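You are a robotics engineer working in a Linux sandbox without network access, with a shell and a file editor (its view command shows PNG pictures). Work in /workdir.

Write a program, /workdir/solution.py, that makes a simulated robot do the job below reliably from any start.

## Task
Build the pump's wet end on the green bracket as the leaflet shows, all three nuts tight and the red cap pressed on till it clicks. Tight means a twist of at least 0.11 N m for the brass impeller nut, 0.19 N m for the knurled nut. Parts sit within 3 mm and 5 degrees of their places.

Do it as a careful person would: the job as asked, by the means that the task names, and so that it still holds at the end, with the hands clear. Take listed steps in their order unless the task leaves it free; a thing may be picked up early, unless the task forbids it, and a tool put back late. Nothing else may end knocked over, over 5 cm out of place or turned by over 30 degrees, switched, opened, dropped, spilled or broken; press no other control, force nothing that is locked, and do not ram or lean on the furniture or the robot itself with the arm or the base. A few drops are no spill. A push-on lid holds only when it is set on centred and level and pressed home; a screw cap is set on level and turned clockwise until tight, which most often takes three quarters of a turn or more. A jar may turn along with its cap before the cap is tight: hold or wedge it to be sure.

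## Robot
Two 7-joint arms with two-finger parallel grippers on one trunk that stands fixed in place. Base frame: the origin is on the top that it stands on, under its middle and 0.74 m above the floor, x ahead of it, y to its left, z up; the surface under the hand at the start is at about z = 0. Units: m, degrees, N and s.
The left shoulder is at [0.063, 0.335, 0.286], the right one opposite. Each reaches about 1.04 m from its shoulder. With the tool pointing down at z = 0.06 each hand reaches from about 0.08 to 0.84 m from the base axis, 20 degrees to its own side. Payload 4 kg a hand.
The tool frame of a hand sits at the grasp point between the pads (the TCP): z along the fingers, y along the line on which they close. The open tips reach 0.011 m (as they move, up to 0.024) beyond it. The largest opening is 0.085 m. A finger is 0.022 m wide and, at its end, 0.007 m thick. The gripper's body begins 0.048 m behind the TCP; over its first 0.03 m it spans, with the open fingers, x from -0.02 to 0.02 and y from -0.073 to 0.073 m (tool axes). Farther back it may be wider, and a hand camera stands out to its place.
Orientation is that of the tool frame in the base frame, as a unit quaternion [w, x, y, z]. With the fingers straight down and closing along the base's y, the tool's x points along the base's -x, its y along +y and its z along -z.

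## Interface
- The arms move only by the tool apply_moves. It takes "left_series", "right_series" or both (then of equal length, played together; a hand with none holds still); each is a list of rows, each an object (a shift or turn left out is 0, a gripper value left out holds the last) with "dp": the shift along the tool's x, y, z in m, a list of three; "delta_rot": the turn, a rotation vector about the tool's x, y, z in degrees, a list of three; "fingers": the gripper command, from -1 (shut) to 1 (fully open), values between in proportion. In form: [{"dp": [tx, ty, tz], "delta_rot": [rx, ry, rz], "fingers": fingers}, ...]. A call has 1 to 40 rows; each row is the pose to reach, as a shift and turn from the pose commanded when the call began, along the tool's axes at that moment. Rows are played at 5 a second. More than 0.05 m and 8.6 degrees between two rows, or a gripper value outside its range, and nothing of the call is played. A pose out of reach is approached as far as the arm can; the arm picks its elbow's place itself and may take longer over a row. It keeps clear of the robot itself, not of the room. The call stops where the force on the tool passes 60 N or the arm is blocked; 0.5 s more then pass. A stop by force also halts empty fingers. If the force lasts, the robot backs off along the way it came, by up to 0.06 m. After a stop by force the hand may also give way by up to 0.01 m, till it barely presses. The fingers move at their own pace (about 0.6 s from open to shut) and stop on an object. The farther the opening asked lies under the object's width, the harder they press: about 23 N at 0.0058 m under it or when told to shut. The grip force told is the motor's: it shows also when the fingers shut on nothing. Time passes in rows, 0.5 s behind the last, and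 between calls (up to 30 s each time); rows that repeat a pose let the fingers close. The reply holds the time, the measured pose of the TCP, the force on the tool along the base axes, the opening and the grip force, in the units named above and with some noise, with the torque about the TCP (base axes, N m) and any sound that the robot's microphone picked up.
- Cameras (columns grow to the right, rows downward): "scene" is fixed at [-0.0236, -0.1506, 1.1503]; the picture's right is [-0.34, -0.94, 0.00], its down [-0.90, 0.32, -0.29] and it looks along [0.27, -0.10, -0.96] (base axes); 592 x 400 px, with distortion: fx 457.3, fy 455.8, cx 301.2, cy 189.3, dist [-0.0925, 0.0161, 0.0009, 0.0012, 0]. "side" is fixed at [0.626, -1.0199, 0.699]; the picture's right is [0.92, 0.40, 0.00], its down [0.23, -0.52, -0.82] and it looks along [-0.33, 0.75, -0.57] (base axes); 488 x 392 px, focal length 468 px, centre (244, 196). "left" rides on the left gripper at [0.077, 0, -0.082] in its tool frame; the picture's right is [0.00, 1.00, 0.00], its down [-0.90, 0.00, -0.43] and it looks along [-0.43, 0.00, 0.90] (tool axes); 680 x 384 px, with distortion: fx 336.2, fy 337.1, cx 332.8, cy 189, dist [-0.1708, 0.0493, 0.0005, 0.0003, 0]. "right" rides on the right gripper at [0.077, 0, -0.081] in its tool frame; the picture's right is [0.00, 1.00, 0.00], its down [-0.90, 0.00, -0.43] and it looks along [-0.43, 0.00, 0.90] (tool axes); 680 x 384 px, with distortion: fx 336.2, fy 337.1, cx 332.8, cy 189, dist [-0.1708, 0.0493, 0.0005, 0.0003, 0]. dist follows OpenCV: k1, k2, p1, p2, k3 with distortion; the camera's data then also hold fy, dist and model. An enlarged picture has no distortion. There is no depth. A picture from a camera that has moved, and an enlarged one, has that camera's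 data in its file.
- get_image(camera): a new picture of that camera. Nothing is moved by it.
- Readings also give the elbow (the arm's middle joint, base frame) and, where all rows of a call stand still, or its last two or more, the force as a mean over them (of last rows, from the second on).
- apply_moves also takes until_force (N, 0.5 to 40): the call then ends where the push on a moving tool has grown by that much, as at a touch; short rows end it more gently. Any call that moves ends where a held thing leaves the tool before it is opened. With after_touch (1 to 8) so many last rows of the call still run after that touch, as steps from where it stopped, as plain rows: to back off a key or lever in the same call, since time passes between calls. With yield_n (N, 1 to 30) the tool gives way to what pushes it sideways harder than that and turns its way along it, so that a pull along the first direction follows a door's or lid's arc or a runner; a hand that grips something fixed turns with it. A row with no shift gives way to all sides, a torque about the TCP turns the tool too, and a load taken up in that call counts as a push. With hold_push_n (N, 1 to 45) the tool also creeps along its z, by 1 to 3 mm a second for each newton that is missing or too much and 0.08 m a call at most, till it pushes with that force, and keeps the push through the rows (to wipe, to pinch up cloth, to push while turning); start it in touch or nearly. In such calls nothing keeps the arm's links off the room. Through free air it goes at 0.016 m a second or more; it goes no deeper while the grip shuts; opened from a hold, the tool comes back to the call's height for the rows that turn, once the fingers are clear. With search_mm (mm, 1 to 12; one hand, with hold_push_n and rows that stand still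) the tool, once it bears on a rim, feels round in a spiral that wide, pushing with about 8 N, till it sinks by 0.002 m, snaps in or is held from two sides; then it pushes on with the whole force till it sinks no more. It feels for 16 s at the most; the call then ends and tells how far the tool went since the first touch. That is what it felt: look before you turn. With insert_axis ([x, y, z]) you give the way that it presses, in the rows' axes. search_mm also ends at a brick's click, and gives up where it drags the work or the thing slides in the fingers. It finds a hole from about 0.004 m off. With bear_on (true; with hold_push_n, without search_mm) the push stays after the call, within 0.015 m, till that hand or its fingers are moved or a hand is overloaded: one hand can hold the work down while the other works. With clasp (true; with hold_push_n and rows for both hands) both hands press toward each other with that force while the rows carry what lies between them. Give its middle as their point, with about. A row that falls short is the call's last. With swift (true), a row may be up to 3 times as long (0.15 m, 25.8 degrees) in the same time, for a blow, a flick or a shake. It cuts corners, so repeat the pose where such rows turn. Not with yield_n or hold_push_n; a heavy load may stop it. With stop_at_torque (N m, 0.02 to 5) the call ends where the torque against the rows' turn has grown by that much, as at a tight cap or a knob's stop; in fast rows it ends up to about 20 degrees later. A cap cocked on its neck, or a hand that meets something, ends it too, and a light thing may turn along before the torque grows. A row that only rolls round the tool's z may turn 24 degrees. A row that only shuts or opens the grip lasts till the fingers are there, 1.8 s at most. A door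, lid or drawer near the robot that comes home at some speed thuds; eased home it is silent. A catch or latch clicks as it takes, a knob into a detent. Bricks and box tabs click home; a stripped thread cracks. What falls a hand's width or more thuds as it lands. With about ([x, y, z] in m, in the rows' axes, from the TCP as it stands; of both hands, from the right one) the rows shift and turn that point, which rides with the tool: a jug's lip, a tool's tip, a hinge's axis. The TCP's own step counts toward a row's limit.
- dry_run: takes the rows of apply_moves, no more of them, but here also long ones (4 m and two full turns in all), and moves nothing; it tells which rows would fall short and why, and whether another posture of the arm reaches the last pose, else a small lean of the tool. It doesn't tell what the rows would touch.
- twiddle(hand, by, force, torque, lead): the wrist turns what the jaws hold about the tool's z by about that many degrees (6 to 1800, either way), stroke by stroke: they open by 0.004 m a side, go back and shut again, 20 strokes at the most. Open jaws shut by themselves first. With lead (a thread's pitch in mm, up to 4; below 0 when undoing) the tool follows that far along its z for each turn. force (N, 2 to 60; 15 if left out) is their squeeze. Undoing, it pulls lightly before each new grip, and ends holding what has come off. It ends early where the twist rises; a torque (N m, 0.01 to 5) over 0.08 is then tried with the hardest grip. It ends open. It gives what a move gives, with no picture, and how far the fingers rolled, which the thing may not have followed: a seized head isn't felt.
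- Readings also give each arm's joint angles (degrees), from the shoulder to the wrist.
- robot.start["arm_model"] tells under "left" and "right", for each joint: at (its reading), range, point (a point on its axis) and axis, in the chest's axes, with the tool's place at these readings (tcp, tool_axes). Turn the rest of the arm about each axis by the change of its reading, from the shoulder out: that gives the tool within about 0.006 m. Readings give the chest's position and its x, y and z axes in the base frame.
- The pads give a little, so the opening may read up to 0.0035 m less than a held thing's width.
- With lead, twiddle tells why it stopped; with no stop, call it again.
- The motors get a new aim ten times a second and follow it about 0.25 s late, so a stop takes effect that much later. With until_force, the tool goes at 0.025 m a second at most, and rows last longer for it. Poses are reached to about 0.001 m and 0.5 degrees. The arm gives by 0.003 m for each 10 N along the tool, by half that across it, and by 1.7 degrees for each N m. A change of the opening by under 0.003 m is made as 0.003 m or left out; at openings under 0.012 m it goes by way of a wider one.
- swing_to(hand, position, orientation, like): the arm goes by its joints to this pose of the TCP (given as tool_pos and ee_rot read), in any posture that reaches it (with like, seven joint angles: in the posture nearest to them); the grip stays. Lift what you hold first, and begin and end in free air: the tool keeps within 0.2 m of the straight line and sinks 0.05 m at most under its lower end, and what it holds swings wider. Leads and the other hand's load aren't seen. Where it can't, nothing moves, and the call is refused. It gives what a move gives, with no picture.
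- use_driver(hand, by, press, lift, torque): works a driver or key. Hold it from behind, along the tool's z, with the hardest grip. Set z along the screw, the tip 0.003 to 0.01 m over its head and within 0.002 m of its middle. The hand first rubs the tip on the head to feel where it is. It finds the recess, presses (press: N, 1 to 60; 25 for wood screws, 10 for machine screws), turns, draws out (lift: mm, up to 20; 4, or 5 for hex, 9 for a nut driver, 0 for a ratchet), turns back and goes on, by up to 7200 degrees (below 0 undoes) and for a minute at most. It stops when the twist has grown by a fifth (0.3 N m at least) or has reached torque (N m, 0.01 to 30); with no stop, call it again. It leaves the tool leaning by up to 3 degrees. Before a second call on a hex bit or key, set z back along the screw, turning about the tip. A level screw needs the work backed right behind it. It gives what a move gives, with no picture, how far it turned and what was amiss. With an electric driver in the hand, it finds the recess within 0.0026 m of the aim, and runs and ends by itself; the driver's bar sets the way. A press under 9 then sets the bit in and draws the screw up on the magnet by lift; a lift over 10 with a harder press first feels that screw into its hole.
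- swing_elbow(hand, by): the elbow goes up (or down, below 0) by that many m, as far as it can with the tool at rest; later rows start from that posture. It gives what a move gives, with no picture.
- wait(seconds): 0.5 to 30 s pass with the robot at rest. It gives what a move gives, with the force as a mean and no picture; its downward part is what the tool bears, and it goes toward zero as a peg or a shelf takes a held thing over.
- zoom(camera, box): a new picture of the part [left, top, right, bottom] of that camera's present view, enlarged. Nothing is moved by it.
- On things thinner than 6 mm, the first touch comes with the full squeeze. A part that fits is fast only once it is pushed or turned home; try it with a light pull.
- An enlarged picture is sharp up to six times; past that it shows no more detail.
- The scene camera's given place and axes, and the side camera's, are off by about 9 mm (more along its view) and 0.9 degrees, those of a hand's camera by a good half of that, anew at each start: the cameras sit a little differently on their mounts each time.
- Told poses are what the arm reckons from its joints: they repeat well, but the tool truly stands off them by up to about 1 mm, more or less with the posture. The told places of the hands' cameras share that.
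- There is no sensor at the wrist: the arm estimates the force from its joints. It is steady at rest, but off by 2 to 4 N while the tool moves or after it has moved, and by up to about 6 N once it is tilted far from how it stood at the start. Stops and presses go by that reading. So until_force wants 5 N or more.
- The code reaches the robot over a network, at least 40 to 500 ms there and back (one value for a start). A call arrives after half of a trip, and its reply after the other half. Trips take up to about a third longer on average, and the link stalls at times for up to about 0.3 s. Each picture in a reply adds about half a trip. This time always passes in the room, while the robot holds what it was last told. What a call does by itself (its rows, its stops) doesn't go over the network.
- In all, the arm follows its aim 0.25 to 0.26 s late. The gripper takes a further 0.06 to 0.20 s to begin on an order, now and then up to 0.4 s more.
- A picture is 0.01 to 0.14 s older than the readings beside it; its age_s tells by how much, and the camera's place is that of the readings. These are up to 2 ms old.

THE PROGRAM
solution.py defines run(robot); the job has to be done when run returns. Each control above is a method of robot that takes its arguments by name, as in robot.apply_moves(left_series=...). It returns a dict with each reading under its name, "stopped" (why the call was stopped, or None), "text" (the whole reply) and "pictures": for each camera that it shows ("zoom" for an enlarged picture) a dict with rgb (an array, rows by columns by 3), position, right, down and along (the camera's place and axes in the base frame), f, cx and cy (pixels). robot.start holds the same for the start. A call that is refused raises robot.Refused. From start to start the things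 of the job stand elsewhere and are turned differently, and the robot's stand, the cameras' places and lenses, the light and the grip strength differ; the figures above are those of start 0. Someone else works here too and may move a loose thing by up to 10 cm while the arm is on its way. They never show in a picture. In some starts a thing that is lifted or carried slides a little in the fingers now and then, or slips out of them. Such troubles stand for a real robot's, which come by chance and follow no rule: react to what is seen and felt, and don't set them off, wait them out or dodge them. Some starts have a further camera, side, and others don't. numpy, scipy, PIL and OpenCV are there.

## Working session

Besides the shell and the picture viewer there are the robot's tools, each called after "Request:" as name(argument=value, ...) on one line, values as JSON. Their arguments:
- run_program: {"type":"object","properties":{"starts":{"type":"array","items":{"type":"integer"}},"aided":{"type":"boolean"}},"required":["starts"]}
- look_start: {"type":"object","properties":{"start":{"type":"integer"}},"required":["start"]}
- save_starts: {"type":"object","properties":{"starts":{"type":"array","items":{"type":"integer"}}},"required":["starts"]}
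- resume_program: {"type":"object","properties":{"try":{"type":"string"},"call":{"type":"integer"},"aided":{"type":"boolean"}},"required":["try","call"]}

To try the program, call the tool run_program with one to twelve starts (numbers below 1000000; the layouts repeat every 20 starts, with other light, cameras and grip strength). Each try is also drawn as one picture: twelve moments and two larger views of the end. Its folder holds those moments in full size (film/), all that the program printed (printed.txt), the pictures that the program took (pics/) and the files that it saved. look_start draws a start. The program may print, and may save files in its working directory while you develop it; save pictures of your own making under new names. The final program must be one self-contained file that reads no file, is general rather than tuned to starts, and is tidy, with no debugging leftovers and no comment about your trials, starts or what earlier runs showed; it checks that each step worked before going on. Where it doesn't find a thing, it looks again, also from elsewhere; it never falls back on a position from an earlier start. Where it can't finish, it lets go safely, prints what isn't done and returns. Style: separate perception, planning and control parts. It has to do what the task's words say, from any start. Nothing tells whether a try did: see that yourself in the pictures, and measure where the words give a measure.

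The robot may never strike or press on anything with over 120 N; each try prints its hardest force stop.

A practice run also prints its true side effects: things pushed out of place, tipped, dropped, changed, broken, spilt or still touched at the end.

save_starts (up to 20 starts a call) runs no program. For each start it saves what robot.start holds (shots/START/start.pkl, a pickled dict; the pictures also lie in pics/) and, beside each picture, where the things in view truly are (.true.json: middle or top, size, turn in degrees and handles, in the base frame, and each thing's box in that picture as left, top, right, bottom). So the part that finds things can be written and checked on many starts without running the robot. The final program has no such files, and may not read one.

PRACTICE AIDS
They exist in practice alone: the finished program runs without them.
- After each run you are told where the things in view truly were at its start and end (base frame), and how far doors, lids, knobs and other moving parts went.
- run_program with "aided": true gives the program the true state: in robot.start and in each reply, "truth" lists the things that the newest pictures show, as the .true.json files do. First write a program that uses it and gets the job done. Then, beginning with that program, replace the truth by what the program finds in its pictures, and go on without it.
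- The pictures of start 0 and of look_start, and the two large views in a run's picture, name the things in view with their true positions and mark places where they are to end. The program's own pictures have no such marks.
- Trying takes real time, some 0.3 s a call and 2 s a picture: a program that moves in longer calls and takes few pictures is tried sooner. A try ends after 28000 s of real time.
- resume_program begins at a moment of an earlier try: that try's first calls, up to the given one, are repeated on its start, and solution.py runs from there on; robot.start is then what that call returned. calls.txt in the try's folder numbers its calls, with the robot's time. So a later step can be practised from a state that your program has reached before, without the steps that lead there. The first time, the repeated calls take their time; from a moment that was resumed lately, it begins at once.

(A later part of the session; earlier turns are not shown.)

```bash
cd /workdir && cat src/e_*.py
```

```text
# ======================================================================================
# Planning: reach, clearance, routes, grasps and lookouts
# ======================================================================================

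HOVER = 0.055          # how far over its grasp a hand stops to look
HOME_HEIGHT = 0.42
PARKING_HEIGHT = 0.5
ARM_SPACING = 0.19     # the least distance between the middle lines of the two arms


class Arm:
    """An arm's reach, reckoned with its elbow straight up."""

    def __init__(self, start, side):
        model = start["arm_model"][side]
        chest = Pose(start["chest position"], nearest_rotation(np.transpose(start["chest axes"])))
        joints = chest.out(model["point"])
        self.shoulder = np.r_[joints[0, :2], joints[1, 2]]
        self.upper, self.fore = length(joints[3] - joints[1]), length(joints[5] - joints[3])
        self.wrist_to_tcp = length(chest.out(model["tcp"]) - joints[5])
        self.sense, self.limits = np.sign(model["axis"][0][2]), np.array(model["range"])
        self.wall_gap = lambda point: np.inf
        self.neighbour = np.full((1, 3), 9.0)  # points along the other arm
        self.parking = None

    def posture(self, tool):
        """The seven joint angles for a pose of the tool, or None if it is too far away."""
        down = tool.R[:, 2]
        span = tool.p - down * self.wrist_to_tcp - self.shoulder
        a, b, d = self.upper, self.fore, length(span)
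        if not abs(a - b) < d < a + b:
            return None
        azimuth = heading(span)
        elbow = 180 - np.degrees(np.arccos((a * a + b * b - d * d) / (2 * a * b)))
        shoulder = np.degrees(np.arccos(span[2] / d) - np.arccos((a * a + d * d - b * b) / (2 * a * d)))
        hinge = direction(azimuth + 90)
        forearm = turn(hinge * (shoulder + elbow)) @ UP
        twist = np.degrees(np.arctan2(down @ hinge, down @ np.cross(hinge, forearm)))
        wrist_hinge = turn(forearm * twist) @ hinge
        roll = np.degrees(np.arctan2(wrist_hinge @ tool.R[:, 0], -wrist_hinge @ tool.R[:, 1]))
        bend = np.degrees(np.arccos(np.clip(forearm @ down, -1, 1)))
        return np.array([self.sense * azimuth, shoulder, 0, elbow, -self.sense * twist, bend, self.sense * roll])

    def elbow(self, angles):
        return self.shoulder + self.upper * turn(direction(self.sense * angles[0] + 90) * angles[1])[:, 2]

    def skeleton(self, elbow, tool):
        """Points along the arm and in its camera."""
        joints = np.array([self.shoulder, elbow, *tool.out([[0, 0, -self.wrist_to_tcp], [0, 0, 0], [0.07, 0, -0.14]])])
        share = np.array([0, 0.25, 0.5, 0.75])[:, None, None]
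        return np.vstack([(joints[:3] + share * (joints[1:4] - joints[:3])).reshape(-1, 3), joints[3:]])

    def slack(self, tool, elbow_room=0.15):
        """By about how many degrees the arm stays inside a comfortable range, off the wall and off the other arm."""
        angles = self.posture(tool)
        if angles is None:
            return -90.0
        low, high = self.limits[:, 0] + [5, 5, 0, 20, 85, 125, 15], self.limits[:, 1] - [5, 5, 0, 3, 85, 5, 15]
        elbow = self.elbow(angles)
        room = min(self.wall_gap(elbow) - elbow_room, cdist(self.skeleton(elbow, tool), self.neighbour).min() - ARM_SPACING)
        return float(min(np.minimum(angles - low, high - angles).min(), np.degrees(room / self.upper)))

    def polar(self, tool):
        """A pose as radius and azimuth from the shoulder, height, yaw from that azimuth (0 to 360), and lean."""
        span = tool.p - self.shoulder
        lean = np.degrees(np.arcsin(-tool.R[:, 2] @ direction(tool.yaw)))
        return np.array([length(span[:2]), heading(span), tool.p[2], (tool.yaw - heading(span)) % 360, lean])

    def from_polar(self, radius, azimuth, height, yaw, lean):
        return Pose.tool(self.shoulder * [1, 1, 0] + direction(azimuth) * radius + UP * height, azimuth + yaw, lean)


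@lru_cache(maxsize=None)
def hand_points(opening_mm):
    """Points that fill the fingers, the gripper's body, the camera and the wrist, in the tool frame."""
    boxes = finger_boxes(opening_mm * MM)
    return np.vstack([box_points(*box, 6 * MM) for box in boxes[:2]] + [box_points(*box, 14 * MM) for box in boxes[2:]]
                     + [box_points(*box, 25 * MM) for box in HAND_BOXES])


class Room:
    """What stands on the bench."""

    def __init__(self, arms):
        self.bracket, self.leaflet = None, None
        self.cartons = {sign: CARTON_CORNER[0] for sign in (1, -1)}  # how far to each side of the leaflet there are none
        self.loose = []
        self.built = []
        self.robot = [(0, 0, 0.05, 0.11), (-0.01, 0, 0.025, 1.2)] + [(*arm.shoulder[:2], 0.075, 0.36) for arm in arms]
        for arm in arms:
            arm.wall_gap = self.wall_gap

    def wall_gap(self, points):
        return LEAFLET_SIZE[1] / 2 - self.leaflet.into(points)[..., 1] if self.leaflet else np.inf

    def known(self, kind=None):
        """The loose parts, of one kind or of any, about which there is no doubt."""
        return [thing for thing in self.loose if thing.is_sure and kind in (None, thing.kind)]

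    def pillars(self, without=None):
        """The obstacles that count as upright cylinders, as rows of x, y, radius and top."""
        rows = list(self.robot)
        for thing in [Thing(BRACKET, self.bracket)] + self.built + self.loose:
            if thing is not without:
                rows += [(*thing.pose.out([x, y, 0])[:2], r, thing.pose.p[2] + top) for x, y, r, top in thing.kind.pillars]
        return np.array(rows)

    def gaps(self, points, pillars):
        """For each point, the distance to the furniture and to these pillars."""
        x, y, radius, top = np.transpose(pillars)
        beside = np.hypot(points[:, :1] - x, points[:, 1:2] - y) - radius
        to_pillars = np.maximum(beside, points[:, 2:] - top).min(1, initial=0.15)
        to_plate = (np.abs(self.bracket.into(points)) - PLATE_SIZE * [0.5, 0.5, 1]).max(1)
        x, y, z = self.leaflet.into(points).T
        _, back, height = LEAFLET_RISE
        over_face = (z * back - (y - LEAFLET_FOOT[1]) * height) / length(LEAFLET_RISE)
        to_leaflet = np.max([np.abs(x) - LEAFLET_SIZE[0] / 2, LEAFLET_FOOT[1] - y, over_face, z - height], axis=0) - 5 * MM
        along_wall = np.minimum(self.cartons[1] - x, self.cartons[-1] + x)
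        to_cartons = np.max([along_wall, CARTON_CORNER[1] - y, z - CARTON_CORNER[2]], axis=0)
        return np.min([to_pillars, to_plate, to_leaflet, to_cartons, self.wall_gap(points)], axis=0)

    def clearance(self, points, without=None):
        """The least distance from these points to anything on the bench."""
        pillars = self.pillars(without)
        near = np.linalg.norm(pillars[:, :2] - points.mean(0)[:2], axis=1) - pillars[:, 2] < 0.35
        return float(self.gaps(points, pillars[near]).min())

    def free_cells(self):
        """Places all over the bench where a part can stand."""
        cells = self.leaflet.out(box_points((-0.64, -0.7, 0), (0.64, 0.06, 0), 0.04)[::2])
        return cells[self.gaps(cells + UP * 0.005, self.robot) > 0.005]

    def in_sight(self, eye, cells):
        """Which cells neither the furniture nor the robot's own stand hides from an eye."""
        rays = cells[:, None] + (eye - cells)[:, None] * np.linspace(0.04, 0.7, 10)[:, None]
        return (self.gaps(rays.reshape(-1, 3), self.robot).reshape(len(cells), -1) > 0).all(1)


def straight(start, goal, step=0.04, angle=7.0):
    """Poses along the straight way from start to goal, no farther apart than a step and an angle."""
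    rotation = rotvec_of(start.R.T @ goal.R)
    count = int(max(length(goal.p - start.p) / step, length(rotation) / angle)) + 1
    return [Pose(start.p + (goal.p - start.p) * i / count, start.R @ turn(rotation * i / count)) for i in range(1, count + 1)]


def sweep(arm, corners):
    """Poses through corners given in the arm's polar terms."""
    poses = []
    for a, b in zip(corners, corners[1:]):
        dr, azimuth, dz, yaw, lean = b - a
        way = length([dr, np.radians(azimuth) * max(a[0], b[0]), dz])
        count = int(max(way / 0.04, np.hypot(azimuth + yaw, lean) / 7, abs(azimuth) / 7, abs(yaw) / 9)) + 1
        poses += [arm.from_polar(*(a + (b - a) * i / count)) for i in range(1, count + 1)]
    return poses


def plan_route(arm, room, start, goal, body):
    """The lowest way from start to goal on which the body (points in the tool frame) keeps clear, or None."""
    gap = lambda pose: room.clearance(pose.out(body))
    least_gap = min(0.025, gap(start) - 2 * MM, gap(goal) - 2 * MM)
    least_slack = min(0, arm.slack(start), arm.slack(goal)) - 1
    first, last = arm.polar(start), arm.polar(goal)
    ways = [[first, last]]
    for height in (0.12, 0.17, 0.22, 0.28, 0.36, 0.46):
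        for inner, outer in ((0.3, 0.62), (0.42, 0.5), (0.27, 0.3), (0.55, 0.6)):
            over = [np.r_[np.clip(end[0], inner, outer), end[1], max(height, end[2]), end[3:]] for end in (first, last)]
            middle = (over[0] + over[1]) / 2
            ways.append([first, *over, last])
            ways.append([first, over[0], np.r_[middle[:3], over[0][3:]], np.r_[middle[:3], over[1][3:]], over[1], last])
    raised = [end + [0, 0, 0.06, 0, 0] for end in (first, last)]
    ways += [[first, raised[0], *way[1:-1], *raised[1:count], last] for count in (1, 2) for way in ways[1:]]
    for corners in ways:
        poses = sweep(arm, corners)[:-1] + [goal]
        if all(arm.slack(pose) >= least_slack for pose in poses) and all(gap(pose) >= least_gap for pose in poses):
            return poses
    return None


def eye_pose(mount, point, yaw, lean, distance):
    """The tool's pose from which its camera sees a point at that distance, a little over the picture's middle."""
    camera = Pose.tool([0, 0, 0], yaw, lean) @ mount
    return Pose.tool(point - camera.out([0, -0.1 * distance, distance]), yaw, lean)


def plan_eyes(arm, room, mount, point, yaw, lean, distance):
    """Clear poses in reach that see the point about as asked (yaw counts from the arm's azimuth), best first."""
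    azimuth = heading(point - arm.shoulder)
    changes = sorted(product((0, -20, 20, -45, 45, -90, 90), (0, -10, 10, -20, 20, -35, 35), (0, -0.04, 0.05)),
                     key=lambda change: abs(change[0]) / 2 + abs(change[1]) + abs(change[2]) * 300)
    for by_yaw, by_lean, by_distance in changes:
        pose = eye_pose(mount, point, azimuth + yaw + by_yaw, lean + by_lean, distance + by_distance)
        if arm.slack(pose) > 3 and room.clearance(pose.out(hand_points(85))) > 0.03:
            yield pose


def plan_home(arm, room, yaw=180.0):
    """A pose high over the free bench, where the arm has room to change its posture."""
    toward = heading(room.bracket.p - arm.shoulder)
    poses = [arm.from_polar(radius, toward + by, HOME_HEIGHT, np.clip(yaw, 30, 330), 0)
             for by, radius in product((0, -10, 10, -20, 20, -35, 35), (0.38, 0.42, 0.32))]
    return max(poses, key=lambda pose: min(room.clearance(pose.out(hand_points(85))), 0.1) + min(arm.slack(pose), 0))


def plan_parking(arm, room, other_arm):
    """The place to wait, far from the work and the other arm, to which the arm can swing straight from its home."""
    best, best_gap = plan_home(arm, room), 0.0
    home = arm.polar(best)
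    for azimuth in range(-120, 121, 10):
        way = sweep(arm, [home, np.array([0.3, azimuth, PARKING_HEIGHT, 180, 0])])
        gap = length((way[-1].p - room.bracket.p)[:2]) + length((way[-1].p - other_arm.shoulder)[:2])
        if gap > best_gap and all(arm.slack(pose, 0.08) > 0 and room.clearance(pose.out(hand_points(85))) > 0.06 for pose in way):
            best, best_gap = way[-1], gap
    return best


def plan_lookout(hands, room, cells, worth, height):
    """The hand and the pose from which the most worth of the bench's cells is in sight; the first hand is preferred."""
    choices = []
    for hand, radius, azimuth, yaw, lean in product(hands, (0.32, 0.42, 0.52, 0.6), range(-105, 106, 15), (145, 180, 215), (0, 18)):
        pose = hand.arm.from_polar(radius, azimuth, height, yaw, lean)
        if hand.arm.slack(pose) > 3:
            camera = pose @ hand.mount
            pixels = hand.lens.pixels(camera.into(cells))
            seen = hand.lens.holds(pixels, 25) & (pixels[:, 1] < 0.66 * hand.lens.size[1])
            seen &= np.linalg.norm(cells[:, :2] - camera.p[:2], axis=1) < 0.85 * camera.p[2]
            choices.append((worth * seen * (1 if hand is hands[0] else 0.6), hand, pose))
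    best, best_worth = (None, None), 0.0
    for gain, hand, pose in sorted(choices, key=lambda choice: -choice[0].sum()):
        if gain.sum() > best_worth and room.clearance(pose.out(hand_points(85))) > 0.05:
            total = gain[gain > 0][room.in_sight((pose @ hand.mount).p, cells[gain > 0])].sum()
            if total > best_worth:
                best, best_worth = (hand, pose), total
    return best


@dataclass(frozen=True, eq=False)
class Grasp:
    thing: Thing
    side: str
    yaw: float
    lean: float
    cost: float = 0.0

    @property
    def opening(self):
        return self.thing.kind.grip_width + 12 * MM

    @property
    def pose(self):
        """The part's axis runs through the pads, and their lowest corner ends at its grip level."""
        kind, low_side = self.thing.kind, -np.sign(self.lean)
        tool = Pose.tool([0, 0, 0], self.yaw, self.lean)
        on_axis = tool.out([-low_side * 4 * MM, 0, tip_reach(kind.grip_width)])
        corner = tool.out([-low_side * FINGER_WIDTH / 2, 0, tip_reach(kind.grip_width)])
        return Pose([*(self.thing.pose.p - on_axis)[:2], self.thing.pose.p[2] + kind.grip_level - corner[2]], tool.R)

    @property
    def hover(self):
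        return self.pose.shifted(UP * HOVER)


def plan_grasps(arms, room, thing, at_hand):
    """The ways to take a standing part, best first: upright, with room to spare and with the arm that is at hand."""
    kind, grasps = thing.kind, []
    yaws = np.arange(0, 360, 60) + thing.pose.yaw if kind.flats else np.arange(0, 360, 15)
    for (side, arm), lean, yaw in product(arms.items(), (0, 12, -12, 20, -20, 30, -30), yaws):
        grasp = Grasp(thing, side, yaw, lean)
        slack = min(arm.slack(grasp.pose), arm.slack(grasp.hover))
        if slack < 0:
            continue
        body = hand_points(round(grasp.opening / MM))
        gap = min(room.clearance(grasp.pose.shifted(UP * rise).out(body), thing) for rise in (0, HOVER))
        if gap > 0:
            cost = (60 * bool(lean) + abs(lean) + 12 * (side != at_hand) + 2 * max(0, 8 - slack)
                    + 500 * MM / (gap + 4 * MM) + 0.06 * abs(arm.polar(grasp.pose)[3] - 180))
            grasps.append(Grasp(thing, side, yaw, lean, cost))
    return sorted(grasps, key=lambda grasp: grasp.cost)


def plan_set_down(arm, room, held, tool):
    """The tool's pose that sets the held part down in a free place, from which it can be taken upright; or None."""
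    best, best_cost = None, np.inf
    body = np.vstack([hand_points(round(held.kind.grip_width / MM) + 12), held.pose.out(held.kind.hull)])
    upright = Pose.upright([0, 0, 0], (tool @ held.pose).yaw)
    for place in room.bracket.out(box_points((-0.36, -0.2, 0), (0.36, 0.12, 0), 0.03)[::2] * [1, 1, 0]):
        reach = length((place - arm.shoulder)[:2])
        free = room.clearance(ring_points(held.kind.radius, 0.003, 8) + place) if 0.3 < reach < 0.62 else 0
        for swivel in range(0, 360, 45) if free > 0.02 else ():
            pose = Pose(place * [1, 1, 0], turn(UP * swivel) @ upright.R) @ held.pose.inverse()
            cost = 1 / min(free, 0.06) + 10 * length(place - tool.p) + 0.01 * abs(wrap(swivel))
            if cost < best_cost and min(arm.slack(pose), arm.slack(pose.shifted(UP * HOVER))) > 5:
                if room.clearance(pose.out(body)) > 0.012:
                    best, best_cost = pose, cost
    return best


def tool_over(held, seat, yaw):
    """The tool's pose, at about that yaw, that holds a part upright on a seat and turned to fit it."""
    tool = Pose.tool([0, 0, 0], yaw)
    part = tool @ held.pose
    swivel = wrap(seat.yaw - part.yaw, held.kind.period) if held.kind in (IMPELLER, COVER) else 0.0
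    if part.tilt > 1.5 and held.kind not in (BRASS_NUT, KNURLED_NUT):
        return Pose.upright(seat.p, part.yaw + swivel) @ held.pose.inverse()
    tool = Pose.tool([0, 0, 0], yaw + swivel)
    return tool.shifted(seat.p - (tool @ held.pose).p)


def plan_fitting_yaw(arm, held, seat, bracket):
    """The tool's yaw for fitting a part: the fingers close across the line of the studs, the wrist near its middle."""
    def cost(yaw):
        pose = tool_over(held, seat.at_height(0.15), yaw)
        across = 0 if held.kind in (COVER, CAP) else abs(wrap(pose.yaw - bracket.yaw, 180))
        return max(across, 10) + 0.25 * abs(arm.polar(pose)[3] - 180) + 20 * max(0, 8 - arm.slack(pose))
    return min(range(0, 360, 10), key=cost)
```

```bash
cd /workdir && cat src/c_*.py src/d_*.py
```

```text
# ======================================================================================
# Perception: pictures, and fitting shapes to their edges
# ======================================================================================

class Lens:
    """Maps points in a camera's frame to pixels."""

    def __init__(self, picture):
        self.focal = np.array([picture["f"], picture.get("fy", picture["f"])], float)
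        self.centre = np.array([picture["cx"], picture["cy"]], float) - 0.5
        self.bend = np.array(picture.get("dist", np.zeros(5)), float)
        self.size = np.array(picture["rgb"].shape[1::-1])

    def pixels(self, points):
        depth = np.maximum(points[..., 2], 1e-3)
        x, y = np.clip(points[..., 0] / depth, -3, 3), np.clip(points[..., 1] / depth, -3, 3)
        if self.bend.any():
            k1, k2, p1, p2, k3 = self.bend
            r2 = np.minimum(x * x + y * y, 2.5)
            gain = 1 + r2 * (k1 + r2 * (k2 + r2 * k3))
            x, y = (x * gain + 2 * p1 * x * y + p2 * (r2 + 2 * x * x), y * gain + p1 * (r2 + 2 * y * y) + 2 * p2 * x * y)
        return np.stack([x, y], -1) * self.focal + self.centre

    def holds(self, pixels, border=2):
        return ((pixels >= border) & (pixels <= self.size - 1 - border)).all(-1)


def told_camera(picture):
    return Pose(picture["position"], nearest_rotation(np.c_[picture["right"], picture["down"], picture["along"]]))


def sample(image, pixels):
    """The image's values at any array of pixel positions."""
    flat = pixels.reshape(-1, 2).astype(np.float32)
    count, width = len(flat), 1024
    flat = np.vstack([flat, np.zeros((width - count % width, 2), np.float32)]).reshape(-1, width, 2)
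    values = cv2.remap(image, flat, None, cv2.INTER_LINEAR, borderMode=cv2.BORDER_REPLICATE)
    return values.reshape(-1, *image.shape[2:])[:count].reshape(*pixels.shape[:-1], *image.shape[2:])


def edge_field(tone, floor):
    """Per pixel, the direction of its edge as a doubled angle, of length 1 where the contrast is well over floor."""
    gx, gy = (cv2.Sobel(tone, cv2.CV_32F, *order, ksize=3, scale=1 / 8) for order in ((1, 0), (0, 1)))
    xx, xy, yy = (gx * gx).sum(-1), (gx * gy).sum(-1), (gy * gy).sum(-1)
    return np.dstack([xx - yy, 2 * xy]) / (xx + yy + floor ** 2)[..., None]


class View:
    """A picture with the pose of its camera, the pose of the tool that carried it, and what hides the scene."""

    def __init__(self, picture, camera, tool=None):
        self.rgb, self.lens, self.camera, self.tool = picture["rgb"], Lens(picture), camera, tool
        self.clear = np.ones(self.rgb.shape[:2], np.uint8)
        self._tones, self._fields = {}, {}

    def pixels(self, points):
        return self.lens.pixels(self.camera.into(points))

    def scale(self, point):
        """Pixels to the metre at that point."""
        return self.lens.focal[0] / max(self.camera.into(point)[2], 1e-3)

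    def cover(self, points):
        """Marks the picture as blocked inside the outline of these points."""
        ahead = points[self.camera.into(points)[:, 2] > 0.01]
        if len(ahead) >= 3:
            outline = cv2.convexHull(np.clip(self.pixels(ahead), -20000, 20000).astype(np.int32))
            cv2.fillConvexPoly(self.clear, outline, 0)

    def shows(self, pixels):
        return self.lens.holds(pixels) & (sample(self.clear, pixels) > 0)

    def colours(self, points):
        """The colours of those of the points that are in sight."""
        pixels = self.pixels(points)
        return sample(self.rgb, pixels)[self.shows(pixels)].astype(float)

    def tone(self, blur=1.0):
        """The smoothed picture, its shadows lifted so that edges count alike in light and dark."""
        if blur not in self._tones:
            self._tones[blur] = cv2.GaussianBlur(16 * np.sqrt(self.rgb.astype(np.float32) + 4), (0, 0), blur)
        return self._tones[blur]

    def field(self, blur=1.0):
        if blur not in self._fields:
            self._fields[blur] = edge_field(self.tone(blur), 3.5 / blur)
        return self._fields[blur]

    def edges(self, shape, pose):
        """The shape's edge points that are in sight: in its own frame, as pixels, and their normals in the picture."""
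        points, tangents = shape.edges_seen_from(pose.into(self.camera.p))
        pixels = self.pixels(pose.out(points))
        along = self.pixels(pose.out(points + tangents * 0.1 * MM)) - pixels
        along /= np.linalg.norm(along, axis=1, keepdims=True) + 1e-12
        seen = self.shows(pixels)
        return points[seen], pixels[seen], (along[:, ::-1] * [-1, 1])[seen]

    def agreement(self, pixels, normals, blur=1.0):
        """From 0 to 1: how clearly an edge with each normal runs through each pixel."""
        doubled = np.stack([normals[:, 0] ** 2 - normals[:, 1] ** 2, 2 * normals[:, 0] * normals[:, 1]], -1)
        return np.clip((sample(self.field(blur), pixels) * doubled).sum(-1), 0, 1) ** 3

    def nearest_edges(self, pixels, normals, reach):
        """How far along each normal the likeliest edge lies (pixels), and a weight for it."""
        steps = np.arange(-np.ceil(reach) - 1.5, np.ceil(reach) + 1.6, 0.5)
        track = pixels[:, None] + normals[:, None] * steps[:, None]
        sideways = (normals[:, ::-1] * [-1, 1])[:, None]
        profile = sum(sample(self.tone(), track + sideways * k) for k in (-1.5, 0, 1.5)) / 3
        slope, steps = np.linalg.norm(profile[:, 2:] - profile[:, :-2], axis=-1), steps[1:-1]
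        peak = (slope[:, 1:-1] >= slope[:, :-2]) & (slope[:, 1:-1] > slope[:, 2:])
        worth = peak * slope[:, 1:-1] / (slope[:, 1:-1] + 8) * np.exp(-(steps[1:-1] / reach) ** 2)
        rows, best = np.arange(len(pixels)), worth.argmax(1) + 1
        before, top, after = (slope[rows, best + k] for k in (-1, 0, 1))
        offset = steps[best] + 0.25 * np.clip((before - after) / np.minimum(before - 2 * top + after, -1e-6), -1, 1)
        return offset, (worth.max(1) > 0) * self.agreement(pixels + normals * offset[:, None], normals)


def match_score(views, shape, pose):
    """From 0 to 1: the share of the shape's edges in sight that the pictures bear out."""
    scores = []
    for view in views:
        _, pixels, normals = view.edges(shape, pose)
        slack = max(0.6, 0.2 * MM * view.scale(pose.p))
        scores.append(np.max([view.agreement(pixels + normals * k * slack, normals) for k in (-1, 0, 1)], axis=0))
    scores = np.concatenate(scores)
    return float(scores.sum() / max(len(scores), 0.3 * len(shape.points) * len(views)))


def best_of(views, shape, pose, shifts, turns=(0.0,), grain=0.5 * MM):
    """The pose that fits best among the given shifts (parent frame) and turns about the shape's own axis."""
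    best, best_score = pose, -1.0
    for angle in turns:
        turned, scores = pose.nudged([0, 0, 0, 0, 0, angle]), np.zeros(len(shifts))
        for view in views:
            points, _, normals = view.edges(shape, turned)
            if len(points):
                blur = max(1.0, round(0.6 * grain * view.scale(pose.p)))
                pixels = view.pixels(turned.out(points) + shifts[:, None])
                scores += (view.agreement(pixels, normals, blur) * view.shows(pixels)).mean(1)
        if scores.max() > best_score:
            best, best_score = turned.shifted(shifts[scores.argmax()]), scores.max()
    return best


def shift_grid(span, step, axes=np.eye(3)[:2]):
    """Shifts of up to span along the two axes."""
    ticks = np.arange(-round(span / step), round(span / step) + 1) * step
    return np.stack(np.meshgrid(ticks, ticks), -1).reshape(-1, 2) @ axes


def refine(views, shape, pose, slack, reaches=(1.2, 0.6, 0.4)):
    """Draws the shape onto the nearest edges, looking as far as each reach (mm) in turn.

    slack says how far each of the pose's three shifts (mm) and turns (degrees) may be off; 0 holds one fixed.
    """
    slack = np.array(slack, float)
    free, step = np.flatnonzero(slack), np.zeros(6)
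    for reach in reaches:
        pairs = []
        for view in views:
            points, pixels, normals = view.edges(shape, pose.nudged(step))
            if len(points):
                scale = view.scale(pose.p) * MM
                offset, weight = view.nearest_edges(pixels, normals, max(1.5, reach * scale))
                spread = max(0.5, scale * max(0.12, reach / 4))
                pairs.append((view, points, pixels + normals * offset[:, None], normals / spread, weight))
        if not pairs:
            break

        def misses(step):
            moved = pose.nudged(step)
            return np.concatenate([((v.pixels(moved.out(p)) - goal) * n).sum(1) for v, p, goal, n, _ in pairs])

        weights, miss = np.concatenate([pair[-1] for pair in pairs]), misses(step)
        slopes = np.stack([(misses(step + 0.01 * np.eye(6)[i]) - miss) / 0.01 for i in free], 1)
        change = np.zeros(len(free))
        for _ in range(8):
            trust = 0.25 * weights / (1 + (miss + slopes @ change) ** 2)
            normal = slopes.T @ (slopes * trust[:, None]) + np.diag(slack[free] ** -2)
            change = -np.linalg.solve(normal, slopes.T @ (trust * miss) + step[free] / slack[free] ** 2)
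        step[free] += change
    return pose.nudged(step)


def zoom_box(pixels, size, most=6.0):
    """The part of a picture, shaped like the whole, that holds these pixels and is enlarged so many times at most."""
    low, high = pixels.min(0), pixels.max(0)
    half = size / 2 * np.clip(((high - low) / size).max(), 1 / most, 1)
    middle = np.clip((low + high) / 2, half, size - half)
    return [int(round(value)) for value in (*(middle - half), *(middle + half))]


def tile_boxes(size, share=0.58):
    """Four overlapping parts that make up a picture."""
    (w, h), (x, y) = np.round(size * share), size - np.round(size * share)
    return [[int(left), int(top), int(left + w), int(top + h)] for top in (0, y) for left in (0, x)]


# ======================================================================================
# Perception: finding the bracket, the parts and the furniture
# ======================================================================================

@dataclass(eq=False)
class Thing:
    kind: Kind
    pose: Pose
    score: float = 1.0

    @property
    def is_sure(self):
        return self.score >= 0.42


def has_colour(colours, name):
    """Which of the RGB values pass for the named colour, whatever the light."""
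    r, g, b = np.moveaxis(np.asarray(colours, float) + 2, -1, 0)
    high, low = np.maximum(np.maximum(r, g), b), np.minimum(np.minimum(r, g), b)
    return {"green": lambda: (g > 1.13 * r) & (g > 0.95 * b) & (b > r),
            "red": lambda: (r > 1.35 * g) & (r > 1.35 * b) & (g < 1.3 * b),
            "brass": lambda: (r > 1.35 * b) & (g > 1.2 * b) & (r > 0.98 * g),
            "plain": lambda: high < 1.6 * low}[name]()


def colour_share(view, kind, pose):
    colours = view.colours(pose.out(ring_points(*kind.face)))
    return float(has_colour(colours, kind.colour).mean()) if len(colours) >= 6 else 0.0


class TopView:
    """A picture laid out on a level plane, in which level circles are round and can be searched for."""
    HEIGHT = 16 * MM

    def __init__(self, view, spread=1.15):
        self.view, self.eye = view, view.camera.p
        far = spread * self.eye[2]
        ground = np.r_[self.eye[:2], self.HEIGHT] + shift_grid(far, far / 40)
        ground = ground[view.lens.holds(view.pixels(ground))]
        self.empty = len(ground) < 4
        if self.empty:
            return
        self.step = max(0.7 * MM, 0.9 / view.scale(ground.mean(0)))
        self.origin = ground[:, :2].min(0) - far / 40
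        xs, ys = (np.arange(a, b, self.step) for a, b in zip(self.origin, ground[:, :2].max(0) + far / 40))
        pixels = view.pixels(np.stack(np.meshgrid(xs, ys, [self.HEIGHT]), -1)[:, :, 0])
        shown = cv2.erode(view.shows(pixels).astype(np.uint8), np.ones((3, 3), np.uint8))
        self.field = edge_field(sample(view.tone(0.8), pixels), 3.5) * shown[..., None]

    def ring_scores(self, radius, height):
        """For each cell, how well a circle over it, at that height, is borne out."""
        grow = (self.eye[2] - self.HEIGHT) / (self.eye[2] - height)
        cells = radius * grow / self.step
        y, x = np.mgrid[-int(cells) - 2:int(cells) + 3, -int(cells) - 2:int(cells) + 3]
        band, angle = np.clip(1.2 - np.abs(np.hypot(x, y) - cells), 0, 1), 2 * np.arctan2(y, x)
        scores = sum(cv2.filter2D(self.field[..., i], -1, band * wave / band.sum(), borderType=cv2.BORDER_CONSTANT)
                     for i, wave in enumerate((np.cos(angle), np.sin(angle))))
        shift = (self.eye[:2] - self.origin) / self.step * (1 - grow)
        return cv2.warpAffine(scores, np.c_[np.eye(2) * grow, shift], scores.shape[::-1],
                              flags=cv2.INTER_LINEAR | cv2.WARP_INVERSE_MAP)

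    def candidates(self, kind, least, most=5):
        """Where a part of this kind may stand, going by its circles and its colour."""
        if self.empty:
            return []
        scores = np.mean([self.ring_scores(*ring) for ring in kind.rings], axis=0)
        window = np.ones((int(kind.rings[0][0] / self.step) * 2 + 1,) * 2, np.uint8)
        rows, columns = np.nonzero((scores > least) & (scores >= cv2.dilate(scores, window)))
        things = [Thing(kind, Pose([*(self.origin + self.step * np.array([c, r])), 0]), float(scores[r, c]))
                  for r, c in zip(rows, columns)]
        things = sorted(things, key=lambda thing: -thing.score)[:40]
        return [thing for thing in things if colour_share(self.view, kind, thing.pose) > 0.5][:most]


def fit_standing(views, kind, near, span=3 * MM):
    """The part, standing upright within span of a pose, as the pictures show it."""
    grain = max(0.4 * MM, span / 12, 0.7 / views[0].scale(near.p))
    pose = best_of(views, kind.shape, near, shift_grid(span, grain), grain=grain)
    if kind.period:
        turns = np.arange(0, kind.period, min(4.0, kind.period / 6))
        pose = best_of(views, kind.shape, pose, shift_grid(3 * grain, grain), turns, grain)
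    pose = refine(views, kind.shape, pose, [2, 2, 0.7, 0, 0, 4 if kind.period else 0])
    return Thing(kind, pose, match_score(views, kind.shape, pose))


LOOK_ALIKES = ((CERAMIC, SPRING, KNURLED_NUT), (CHAMBER, DIFFUSER))


def is_borne_out(view, thing):
    """Whether the view shows the part's edges, and its bore if that is in sight."""
    kind = thing.kind
    if not (thing.is_sure or kind.faint and thing.score > 0.28):
        return False
    if not kind.bore:
        return True
    bore = Shape().circle(*kind.bore).among([(kind.shape, Pose())])
    in_sight = len(view.edges(bore, thing.pose)[0]) > 0.6 * len(bore.points)
    return not in_sight or match_score([view], bore, thing.pose) > 0.25


def recognise(view, guesses, span=4 * MM):
    """The part that stands where the guesses say, be it of their kinds or one that looks like them; or None."""
    places = {guess.kind: guess.pose for guess in guesses[::-1]}
    for guess, family in product(guesses, LOOK_ALIKES):
        if guess.kind in family:
            places = {**dict.fromkeys(family, guess.pose), **places}
    fits = [fit_standing([view], kind, pose, span) for kind, pose in places.items()]
    fits = [fit for fit in fits if is_borne_out(view, fit)]
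    return max(fits, key=lambda fit: fit.score + 0.25 * bool(fit.kind.bore), default=None)


def fit_bracket(view, near):
    """The bracket near a place, or None. The brass outlet tells its front from its back."""
    grain = max(1.5 * MM, 1 / view.scale(near.p))
    pose = best_of([view], BRACKET.shape, near, shift_grid(2 * grain, grain), np.arange(0, 180, 2.0), 2 * grain)
    pose = refine([view], BRACKET.shape, pose, [5, 5, 10, 1, 1, 3], (4, 2, 1))
    pose = Pose.upright(pose.p * [1, 1, 0] + (view.camera.p - pose.p) * [1, 1, 0] * pose.p[2] / -view.camera.p[2], pose.yaw)
    outlet = box_points((-0.008, -0.056, 0.03), (0.008, -0.044, 0.03), 0.004)
    choices = [pose, pose.nudged([0, 0, 0, 0, 0, 180])]
    brass = [has_colour(view.colours(choice.out(outlet)), "brass").sum() / len(outlet) for choice in choices]
    if max(brass) < 0.25 + min(brass):
        return None
    pose = choices[int(np.argmax(brass))]
    fitted = refine([view], BRACKET.shape, pose, [5, 5, 10, 1, 1, 3], (2, 1))
    return Thing(BRACKET, pose, match_score([view], BRACKET.shape, fitted))


def find_bracket(views):
    """The bracket's pose as the best of these views shows it, or None."""
    found = [fit_bracket(view, near.pose) for view in views for near in TopView(view).candidates(BRACKET, 0.2, 3)]
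    found = [thing for thing in found if thing and thing.score > 0.35]
    return max(found, key=lambda thing: thing.score).pose if found else None


def fit_bracket_closely(view, shape, near, span):
    """The bracket within span of a pose, free to seem tilted and raised, as it does to a camera that sits askew."""
    pose = best_of([view], shape, near, shift_grid(span, span / 20), np.arange(-4, 5, 2), span / 15)
    pose = refine([view], shape, pose, [4, 4, 5, 1.5, 1.5, 2], (3, 2, 1.2, 0.6, 0.4))
    return Thing(BRACKET, pose, match_score([view], shape, pose))


def refit_bracket(view, shape, known):
    """The bracket's pose that puts the tip of its shaft where this view has it."""
    pose = refine([view], shape, known, [1, 1, 0.5, 0.2, 0.2, 0.3])
    if match_score([view], shape, pose) < 0.35:
        return known
    return Pose.upright(pose.out(UP * SHAFT_TOP) * [1, 1, 0], pose.yaw)


def fit_held(view, thing):
    """A part in the fingers as the view shows it, given the pose in the tool frame from which it may have slid."""
    kind, before = thing.kind, view.tool @ thing.pose
    in_place = best_of([view], kind.shape, before, shift_grid(1.6 * MM, 0.4 * MM))
    slides = shift_grid(6 * MM, 0.5 * MM, view.tool.R.T[::2]) + view.tool.R[:, 2] * 3 * MM
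    pads = view.tool.out([0, 0, tip_reach(kind.grip_width) - 4 * MM])
    fits = []
    for swing in (None, 0, -5, 5, -11, 11):
        swivel = turn(view.tool.R[:, 1] * (swing or 0))
        swung = Pose(pads + swivel @ (before.p - pads), swivel @ before.R)
        pose = in_place if swing is None else best_of([view], kind.shape, swung, slides)
        pose = refine([view], kind.shape, pose, [2, 2, 1, 2, 2, 3 if kind.period else 0])
        fits.append(Thing(kind, view.tool.inverse() @ pose, match_score([view], kind.shape, pose)))
    return max(fits, key=lambda fit: fit.score + 0.08 * (fit is fits[0]))


def fit_seated(view, kind, seat, others):
    """A part at or above its seat as the view shows it; others are the things round it."""
    shape = kind.shape.among([(other.kind.shape, seat.inverse() @ other.pose) for other in others])
    heights = np.arange(-4, max(20, (SHAFT_TOP - seat.p[2]) / MM), 0.5)[:, None] * MM * UP
    turns = np.arange(0, kind.period, kind.period / 12) if kind in (BRASS_NUT, KNURLED_NUT) else (0.0,)
    pose = best_of([view], shape, seat, heights, turns, MM)
    pose = refine([view], shape, pose, [0.4, 0.4, 2, 1, 1, 3 if kind.period else 0])
    return Thing(kind, pose, match_score([view], shape, pose))


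def fit_leaflet(views, near, span, turns):
    """The leaflet near a pose, by its outline, which is brighter inside than outside; with a score from 0 to 1."""
    half, slope = np.array([LEAFLET_SIZE[0] / 2, 0, 0]), LEAFLET_RISE / length(LEAFLET_RISE)
    rim, inward = [], []
    for share in np.linspace(0.03, 0.97, 20):
        foot, middle = LEAFLET_FOOT + half * (2 * share - 1), LEAFLET_FOOT + LEAFLET_RISE * share
        rim += [foot, foot + LEAFLET_RISE, middle - half, middle + half]
        inward += [slope, -slope, [1, 0, 0], [-1, 0, 0]]
    rim, inward = np.array(rim), np.array(inward) * 0.005
    step = max(0.003, span / 30)
    shifts, best, best_score = shift_grid(span, step, near.R.T[:2]), near, -1.0
    shifts = shifts[np.abs(shifts @ near.R[:, 1]) <= max(span / 2, 0.03)]
    greys = [view.tone().mean(-1) for view in views]
    for angle in turns:
        pose, total, count = near.nudged([0, 0, 0, 0, 0, angle]), 0.0, 0.0
        for view, grey in zip(views, greys):
            inside, outside = (view.pixels(pose.out(rim + sign * inward) + shifts[:, None]) for sign in (1, -1))
            shown = view.shows(inside) & view.shows(outside)
            total = total + (np.tanh((sample(grey, inside) - sample(grey, outside)) / 30) * shown).sum(1)
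            count = count + shown.sum(1)
        scores = total / np.maximum(count, len(rim) / 2)
        if scores.max() > best_score:
            best, best_score = pose.shifted(shifts[scores.argmax()]), float(scores.max())
    return best, best_score


def free_of_cartons(views, leaflet, sign, known):
    """How far along the wall, to one side of the leaflet, the views show no carton, going on from where that is known."""
    while known < 0.7:
        patch = leaflet.out(box_points((sign * known, -0.03, 0.01), (sign * (known + 0.04), 0.05, 0.02), 0.008))
        sights = [colours for view in views for colours in [view.colours(patch)] if len(colours) == len(patch)]
        if not sights or any(has_colour(colours, "brass").mean() > 0.08 for colours in sights):
            break
        known += 0.01
    return known


def solve_mount(sightings, bracket):
    """How a hand's camera truly sits, and where that hand finds the bracket.

    Each sighting is the camera's told pose and the bracket's pose in the camera's frame.
    """
    marks = box_points((-0.05, -0.04, 0.02), (0.05, 0.04, 0.12))

    def unpack(x):
        return Pose().nudged(x[:6]), bracket.nudged([*x[6:9], 0, 0, x[9]])

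    def misses(x):
        mount, place = unpack(x)
        gaps = [((told @ mount @ seen).out(marks) - place.out(marks)).ravel() / MM for told, seen in sightings]
        return np.concatenate(gaps + [x[:3] / 10, x[3:6] / 1.5, [place.p[2] / (0.5 * MM)]])

    answer = least_squares(misses, np.zeros(10))
    return *unpack(answer.x), float(np.sqrt(np.mean(answer.fun ** 2))) * MM
```

```bash
cd /workdir && cat dev/dbg.py dev/foot.py dev/build.sh dev/ed.py dev/tr.sh dev/ov.py; ls runs | tail -30
```

```text
# ---- dev only ----
import pickle, time, traceback
np.set_printoptions(legacy='1.25', suppress=True, precision=2, linewidth=200)
LOG = []
def overlay(view, shape, pose, im=None, col=(0, 0, 255)):
    if im is None:
        im = view.rgb[:, :, ::-1].copy()
        cs, _ = cv2.findContours(1 - view.clear, cv2.RETR_LIST, cv2.CHAIN_APPROX_SIMPLE); cv2.drawContours(im, cs, -1, (255, 128, 0), 1)
    if shape is not None:
        _, px, n = view.edges(shape, pose)
        for p in px: cv2.circle(im, (int(p[0] * 16), int(p[1] * 16)), 14, col, -1, cv2.LINE_AA, 4)
    return im
def short(h):
    r = h.link.readings; s = h.side
    return f"t={r['time']} p={h.pose.p*1e3} yaw={h.pose.yaw:.1f} F={r[s+'_force']} Tz={r[s+'_ft_torque'][2]} w={h.width} gf={r[s+'_grip_force']} q={np.round(r[s+'_joint angles']).astype(int).tolist()}"
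def extra(reply):
    return {k: v for k, v in reply.items() if not k.startswith(('left_', 'right_', 'chest')) and k not in ('text', 'pictures', 'truth', 'time', 'arm_model') and v is not None}
def pack(tag, view, **more):
    l = view.lens
    LOG.append(dict(tag=tag, rgb=view.rgb, focal=l.focal, centre=l.centre, bend=l.bend, camera=(view.camera.p, view.camera.R),
                    tool=(view.tool.p, view.tool.R) if view.tool else None, clear=np.packbits(view.clear), **more))
def save():
    pickle.dump(LOG, open('log.pkl', 'wb'))
import sys, os
VERBOSE = True
_call = Link.call
def call(self, name, **a):
    t = time.time()
    r = _call(self, name, **a); self.count = getattr(self, 'count', 0) + 1
    if r.get('truth'): globals()['TRUTH'] = r['truth']
    if name in ('zoom', 'get_image'): return r
    if name == 'dry_run':
        if 'short' in r['text']: print(f'  #{self.count} dry', r['text'][:200])
        return r
    s = a.get('hand') or [k for k in a if k.endswith('_series')][0][:-7]
    o = {k: (round(v, 2) if isinstance(v, float) else v) for k, v in a.items() if not k.endswith('_series') and k not in ('hand', 'position', 'orientation', 'like')}
    w, x, y, z = r[s+'_ee_rot']; P = Pose(r[s+'_tool_pos'], Rotation.from_quat([x, y, z, w]).as_matrix())
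    e = {k: (v[:110] if isinstance(v, str) else v) for k, v in extra(r).items()}
    e.update({k: v for k, v in r.items() if 'out of reach' in k})
    e = {k: v for k, v in e.items() if 'joints allow' not in k}
    print(f"  #{self.count} t={r['time']} {name[:5]} {s[0]} n={len(a.get(s+'_series', []))} {o or ''} p={(P.p*1e3).round(1).tolist()} yaw={wrap(P.yaw):.1f} F={r[s+'_force']} w={r[s+'_grip_width']*1e3:.1f} q={np.round(r[s+'_joint angles']).astype(int).tolist()} {e or ''}")
    return r
Link.call = call
def show(t): return 'None' if t is None else f"{t.kind.name} {(t.pose.p*1e3).round(1).tolist()} yaw={wrap(t.pose.yaw):.1f} tilt={min(t.pose.tilt,180-t.pose.tilt):.1f} s={t.score:.2f}"
def P2(p): return (p.p, p.R)
def wrapf(name, after):
    f = globals()[name]
    def g(*a, **k):
        r = f(*a, **k); after(r, *a, **k); return r
    globals()[name] = g
def a_rec(r, view, guesses, *a, **k):
    print('  recognise', [(g.kind.name[:5], round(g.score, 2)) for g in guesses[:2]], (guesses[0].pose.p[:2]*1e3).round().tolist(), '->', show(r), true_near(r.kind, r.pose) if r else true_near(guesses[0].kind, guesses[0].pose))
    pack('rec', view, guesses=[(g.kind.name, P2(g.pose), g.score) for g in guesses], **(dict(kind=r.kind.name, pose=P2(r.pose), score=r.score) if r else {}))
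wrapf('recognise', a_rec)
TRUTH = None
def true_near(kind, pose):
    T = TRUTH['things'] if isinstance(TRUTH, dict) else TRUTH or []
    mid = pose.out([0, 0, kind.height / 2])
    T = [t for t in T if kind.name.split()[0] in t['name']]
    if not T: return ''
    t = min(T, key=lambda t: length(np.array(t['centre']) - mid))
    return f" | true-est {((np.array(t['centre']) - mid)*1e3).round(1).tolist()} tilt {t.get('tilt')}"
def a_held(r, view, thing):
    print('  held', show(r), 'was', (thing.pose.p*1e3).round(1).tolist(), round(wrap(thing.pose.yaw), 1), true_near(r.kind, view.tool @ r.pose)); pack('held', view, kind=r.kind.name, pose=P2(view.tool @ r.pose), score=r.score, before=P2(thing.pose))
wrapf('fit_held', a_held)
def a_seat(r, view, kind, seat, others):
    print('  seated', show(r), 'off', ((r.pose.p-seat.p)*1e3).round(1).tolist(), true_near(kind, r.pose)); pack('seated', view, kind=r.kind.name, pose=P2(r.pose), score=r.score, seat=P2(seat), others=[(o.kind.name, P2(o.pose)) for o in others])
wrapf('fit_seated', a_seat)
def a_cal(r, view, shape, near, span):
    print('  cal', show(r)); pack('cal', view, kind='bracket', pose=P2(r.pose), score=r.score, near=P2(near))
wrapf('fit_bracket_closely', a_cal)
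def a_refit(r, view, shape, known):
    print('  refit', ((r.p-known.p)*1e3).round(2).tolist(), round(wrap(r.yaw-known.yaw), 2), round(match_score([view], shape, r), 2)); pack('refit', view, kind='bracket', pose=P2(r), known=P2(known))
wrapf('refit_bracket', a_refit)
wrapf('solve_mount', lambda r, *a: print('  mount', r[0].p*1e3, rotvec_of(r[0].R), 'bracket', r[1].p*1e3, round(wrap(r[1].yaw), 2), 'miss', round(r[2]*1e3, 2)))
def a_fb(r, views):
    print('  find_bracket', None if r is None else (r.p*1e3, round(wrap(r.yaw), 1)))
    for v in views: pack('fb', v)
wrapf('find_bracket', a_fb)
def a_leaf(r, views, near, span, turns):
    print('  leaflet', r[0].p*1e3, round(wrap(r[0].yaw), 1), round(r[1], 2))
    if span > .1:
        for v in views: pack('leaf', v, near=P2(near))
wrapf('fit_leaflet', a_leaf)
_scan = Scout.scan
def scan(self, hand, views):
    for v in views: pack('scan', v, leaflet=P2(self.room.leaflet), bracket=P2(self.room.bracket))
    t = time.time(); _scan(self, hand, views)
    print('  scan', len(views), round(time.time()-t, 1), 's; missing', {k.name: self.missing(k) for k in PARTS if self.missing(k)})
Scout.scan = scan
_do = Job.do
def do(self, step):
    print(f'=== step {STEPS.index(step)} {step.kind.name} call {self.crew.link.count} real {time.time()-T0:.0f}')
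    snapshot(self, STEPS.index(step))
    _do(self, step)
Job.do = do
def snapshot(job, i):
    r = job.room; th = lambda L: [(t.kind.name, P2(t.pose), t.score) for t in L]
    pickle.dump(dict(i=i, count=job.crew.link.count, bracket=P2(r.bracket), leaflet=P2(r.leaflet), loose=th(r.loose), built=th(r.built), active=job.crew.active and job.crew.active.side,
        hands={s: dict(lens=h.lens.__dict__, told_mount=P2(h.told_mount), mount_error=P2(h.mount_error), bracket=h.bracket and P2(h.bracket), aim=P2(h.aim), opening=h.opening, parking=P2(h.arm.parking)) for s, h in job.crew.hands.items()}), open(f'state{i}.pkl', 'wb'))
_run = run
T0 = time.time()
RESUME = globals().get('RESUME')
_print = print
TRACE = open('trace.txt', 'w')
def print(*a, **k):
    _print(*a, file=TRACE, flush=True)
    if a and isinstance(a[0], str) and not a[0].startswith(('  ', '===')): _print(*a)
def resumed(robot):
    S = pickle.load(open(RESUME, 'rb')); K = {k.name: k for k in PARTS}
    pics = {c: robot.get_image(camera=c)['pictures'][c] for c in ('left', 'right', 'scene')}
    robot.start = {**robot.start, **robot.wait(seconds=0.5), 'pictures': pics}
    def prepare(job):
        r = job.room; r.bracket, r.leaflet = Pose(*S['bracket']), Pose(*S['leaflet']); job.crew.link.count = S['count'] + 4
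        r.loose[:] = [Thing(K[n], Pose(*p), *s) for n, p, *s in S['loose']]; r.built[:] = [Thing(K[n], Pose(*p)) for n, p, *s in S['built']]
        for s, h in job.crew.hands.items():
            d = S['hands'][s]; h.told_mount, h.mount_error, h.aim, h.opening = Pose(*d['told_mount']), Pose(*d['mount_error']), Pose(*d['aim']), d['opening']
            h.bracket = d['bracket'] and Pose(*d['bracket'])
        for s, h in job.crew.hands.items():
            o = job.crew.other(h); h.arm.parking = Pose(*S['hands'][s]['parking']) if 'parking' in S['hands'][s] else plan_parking(h.arm, r, o.arm)
        for s, h in job.crew.hands.items():
            o = job.crew.other(h).arm; h.arm.neighbour = o.skeleton(o.elbow(o.posture(o.parking)), o.parking)
        job.crew.active = S['active'] and job.crew.hands[S['active']]
    Job.prepare = prepare
    do1 = Job.do
    Job.do = lambda self, step: do1(self, step) if STEPS.index(step) >= S['i'] else None
def run(robot):
    global T0; T0 = time.time()
    try:
        if RESUME: resumed(robot)
        _run(robot)
    except Exception: _print(traceback.format_exc()[-900:]); print('  ' + traceback.format_exc())
    print('real', round(time.time()-T0), 'cpu', round(time.process_time())); save()
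#!/bin/bash
# usage: build.sh [dev footer files...]
cd /workdir
python - "$@" <<'P'
import glob,sys
parts=[open(f).read().strip('\n') for f in sorted(glob.glob('src/[a-z]_*.py'))+sys.argv[1:]]
open('solution.py','w').write('\n\n\n'.join(parts)+'\n')
P
python -m py_compile solution.py && wc -l solution.py
import glob
def _path(k): return k if '/' in k else glob.glob(f'/workdir/src/{k}_*.py')[0]
def sub(path, old, new, count=1):
    path=_path(path); s=open(path).read()
    assert old in s, (path, old[:70])
    open(path,'w').write(s.replace(old,new,count))
def cut(path, start, end, new):
    path=_path(path); s=open(path).read(); i=s.index(start); j=s.index(end,i) if end else len(s)
    open(path,'w').write(s[:i]+new+s[j:])
#!/bin/bash
# usage: tr.sh run_folder from_regex [lines] [width]
sed -n "/$2/,\$p" /workdir/runs/$1/trace.txt | sed "s/ q=\[[^]]*\]//; s/'stopped': 'stopped in row [0-9]* ([a-z]* hand): the force on the tool changed by as much as was asked[^']*'/TOUCH/; s/'stopped in row [0-9]* ([a-z]* hand)': '[^']*'//; s/'force': 15, //; s/ F=\[[^,]*,[^,]*, / Fz=/; s/ n=[0-9]*//; s/'stopped': 'the twist at the wrist rose to the torque asked for'/TWIST/; s/'until_force': /uf/; s/'fingers rolled'/roll/; s/ t=[0-9.]*//; s/ apply//" | cut -c1-${4:-200} | head -${3:-60}
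import glob,pickle,sys
src='\n\n'.join(open(f).read() for f in sorted(glob.glob('/workdir/src/[a-z]_*.py')))
exec(compile(src,'solution','exec'))
np.set_printoptions(legacy='1.25',suppress=True,precision=2,linewidth=170)
def overlay(view,shape,pose,im=None,col=(0,0,255),mask=True):
    if im is None:
        im=view.rgb[:,:,::-1].copy()
        if mask:
            cs,_=cv2.findContours(1-view.clear,cv2.RETR_LIST,cv2.CHAIN_APPROX_SIMPLE); cv2.drawContours(im,cs,-1,(255,128,0),1)
    if shape is not None:
        _,px,n=view.edges(shape,pose)
        for p in px: cv2.circle(im,(int(p[0]*16),int(p[1]*16)),14,col,-1,cv2.LINE_AA,4)
    return im
def sheet(I,name='tmp/a.png',cols=3,size=(680,384),crop=None):
    I=[cv2.resize(i,size,interpolation=cv2.INTER_AREA) if i.shape[1::-1]!=size else i for i in I]
    if crop: I=[i[:,crop[0]:crop[1]] for i in I]
    while len(I)%cols: I.append(np.zeros_like(I[0]))
    cv2.imwrite('/workdir/'+name,np.vstack([np.hstack(I[i:i+cols]) for i in range(0,len(I),cols)]))
def unpack(e):
    v=View({'rgb':e['rgb'],'f':e['focal'][0],'fy':e['focal'][1],'cx':e['centre'][0]+.5,'cy':e['centre'][1]+.5,'dist':e['bend']},Pose(*e['camera']),Pose(*e['tool']) if e['tool'] else None)
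    v.clear=np.unpackbits(e['clear'])[:v.clear.size].reshape(v.clear.shape).copy(); return v
def load(run):
    return pickle.load(open(glob.glob(f'/workdir/runs/{run:03d}_*/log.pkl')[0],'rb'))
KINDS={k.name:k for k in [*PARTS,BRACKET]}
def label(im,t):
    im=im.copy(); cv2.putText(im,t,(125,16),0,.5,(0,0,0),3); cv2.putText(im,t,(125,16),0,.5,(0,255,255),1); return im
def loadall(run):
    out=[]
    for f in sorted(glob.glob(f'/workdir/runs/{run:03d}_*/log.pkl')):
        for e in pickle.load(open(f,'rb')): e['start']=int(f.split('start')[1].split('/')[0]); out.append(e)
    return out
def crop(v,pose,kind,size=150,im=None):
    px=v.pixels(pose.out(kind.hull)); c=(px.min(0)+px.max(0))/2; h=(px.max(0)-px.min(0)).max()*.65
    M=np.array([[2*h/size,0,c[0]-h],[0,2*h/size,c[1]-h]])
    return cv2.warpAffine(v.rgb[:,:,::-1].copy() if im is None else im,M,(size,size),flags=cv2.INTER_LINEAR|cv2.WARP_INVERSE_MAP)
def tag(im,t,y=12):
    cv2.putText(im,t,(2,y),0,.4,(0,0,0),3); cv2.putText(im,t,(2,y),0,.4,(0,255,255),1); return im
002_start14
003_start14
004_start14
005_start14
006_start14
007_start3
008_start3
009_start3
010_start3
011_start20
011_start21
011_start22
011_start24
011_start25
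011_start26
011_start27
011_start28
011_start29
011_start30
012_start6
013_start6
014_start6
015_start12
015_start9
016_start12
017_start40
017_start41
017_start45
017_start49
018_start12
```

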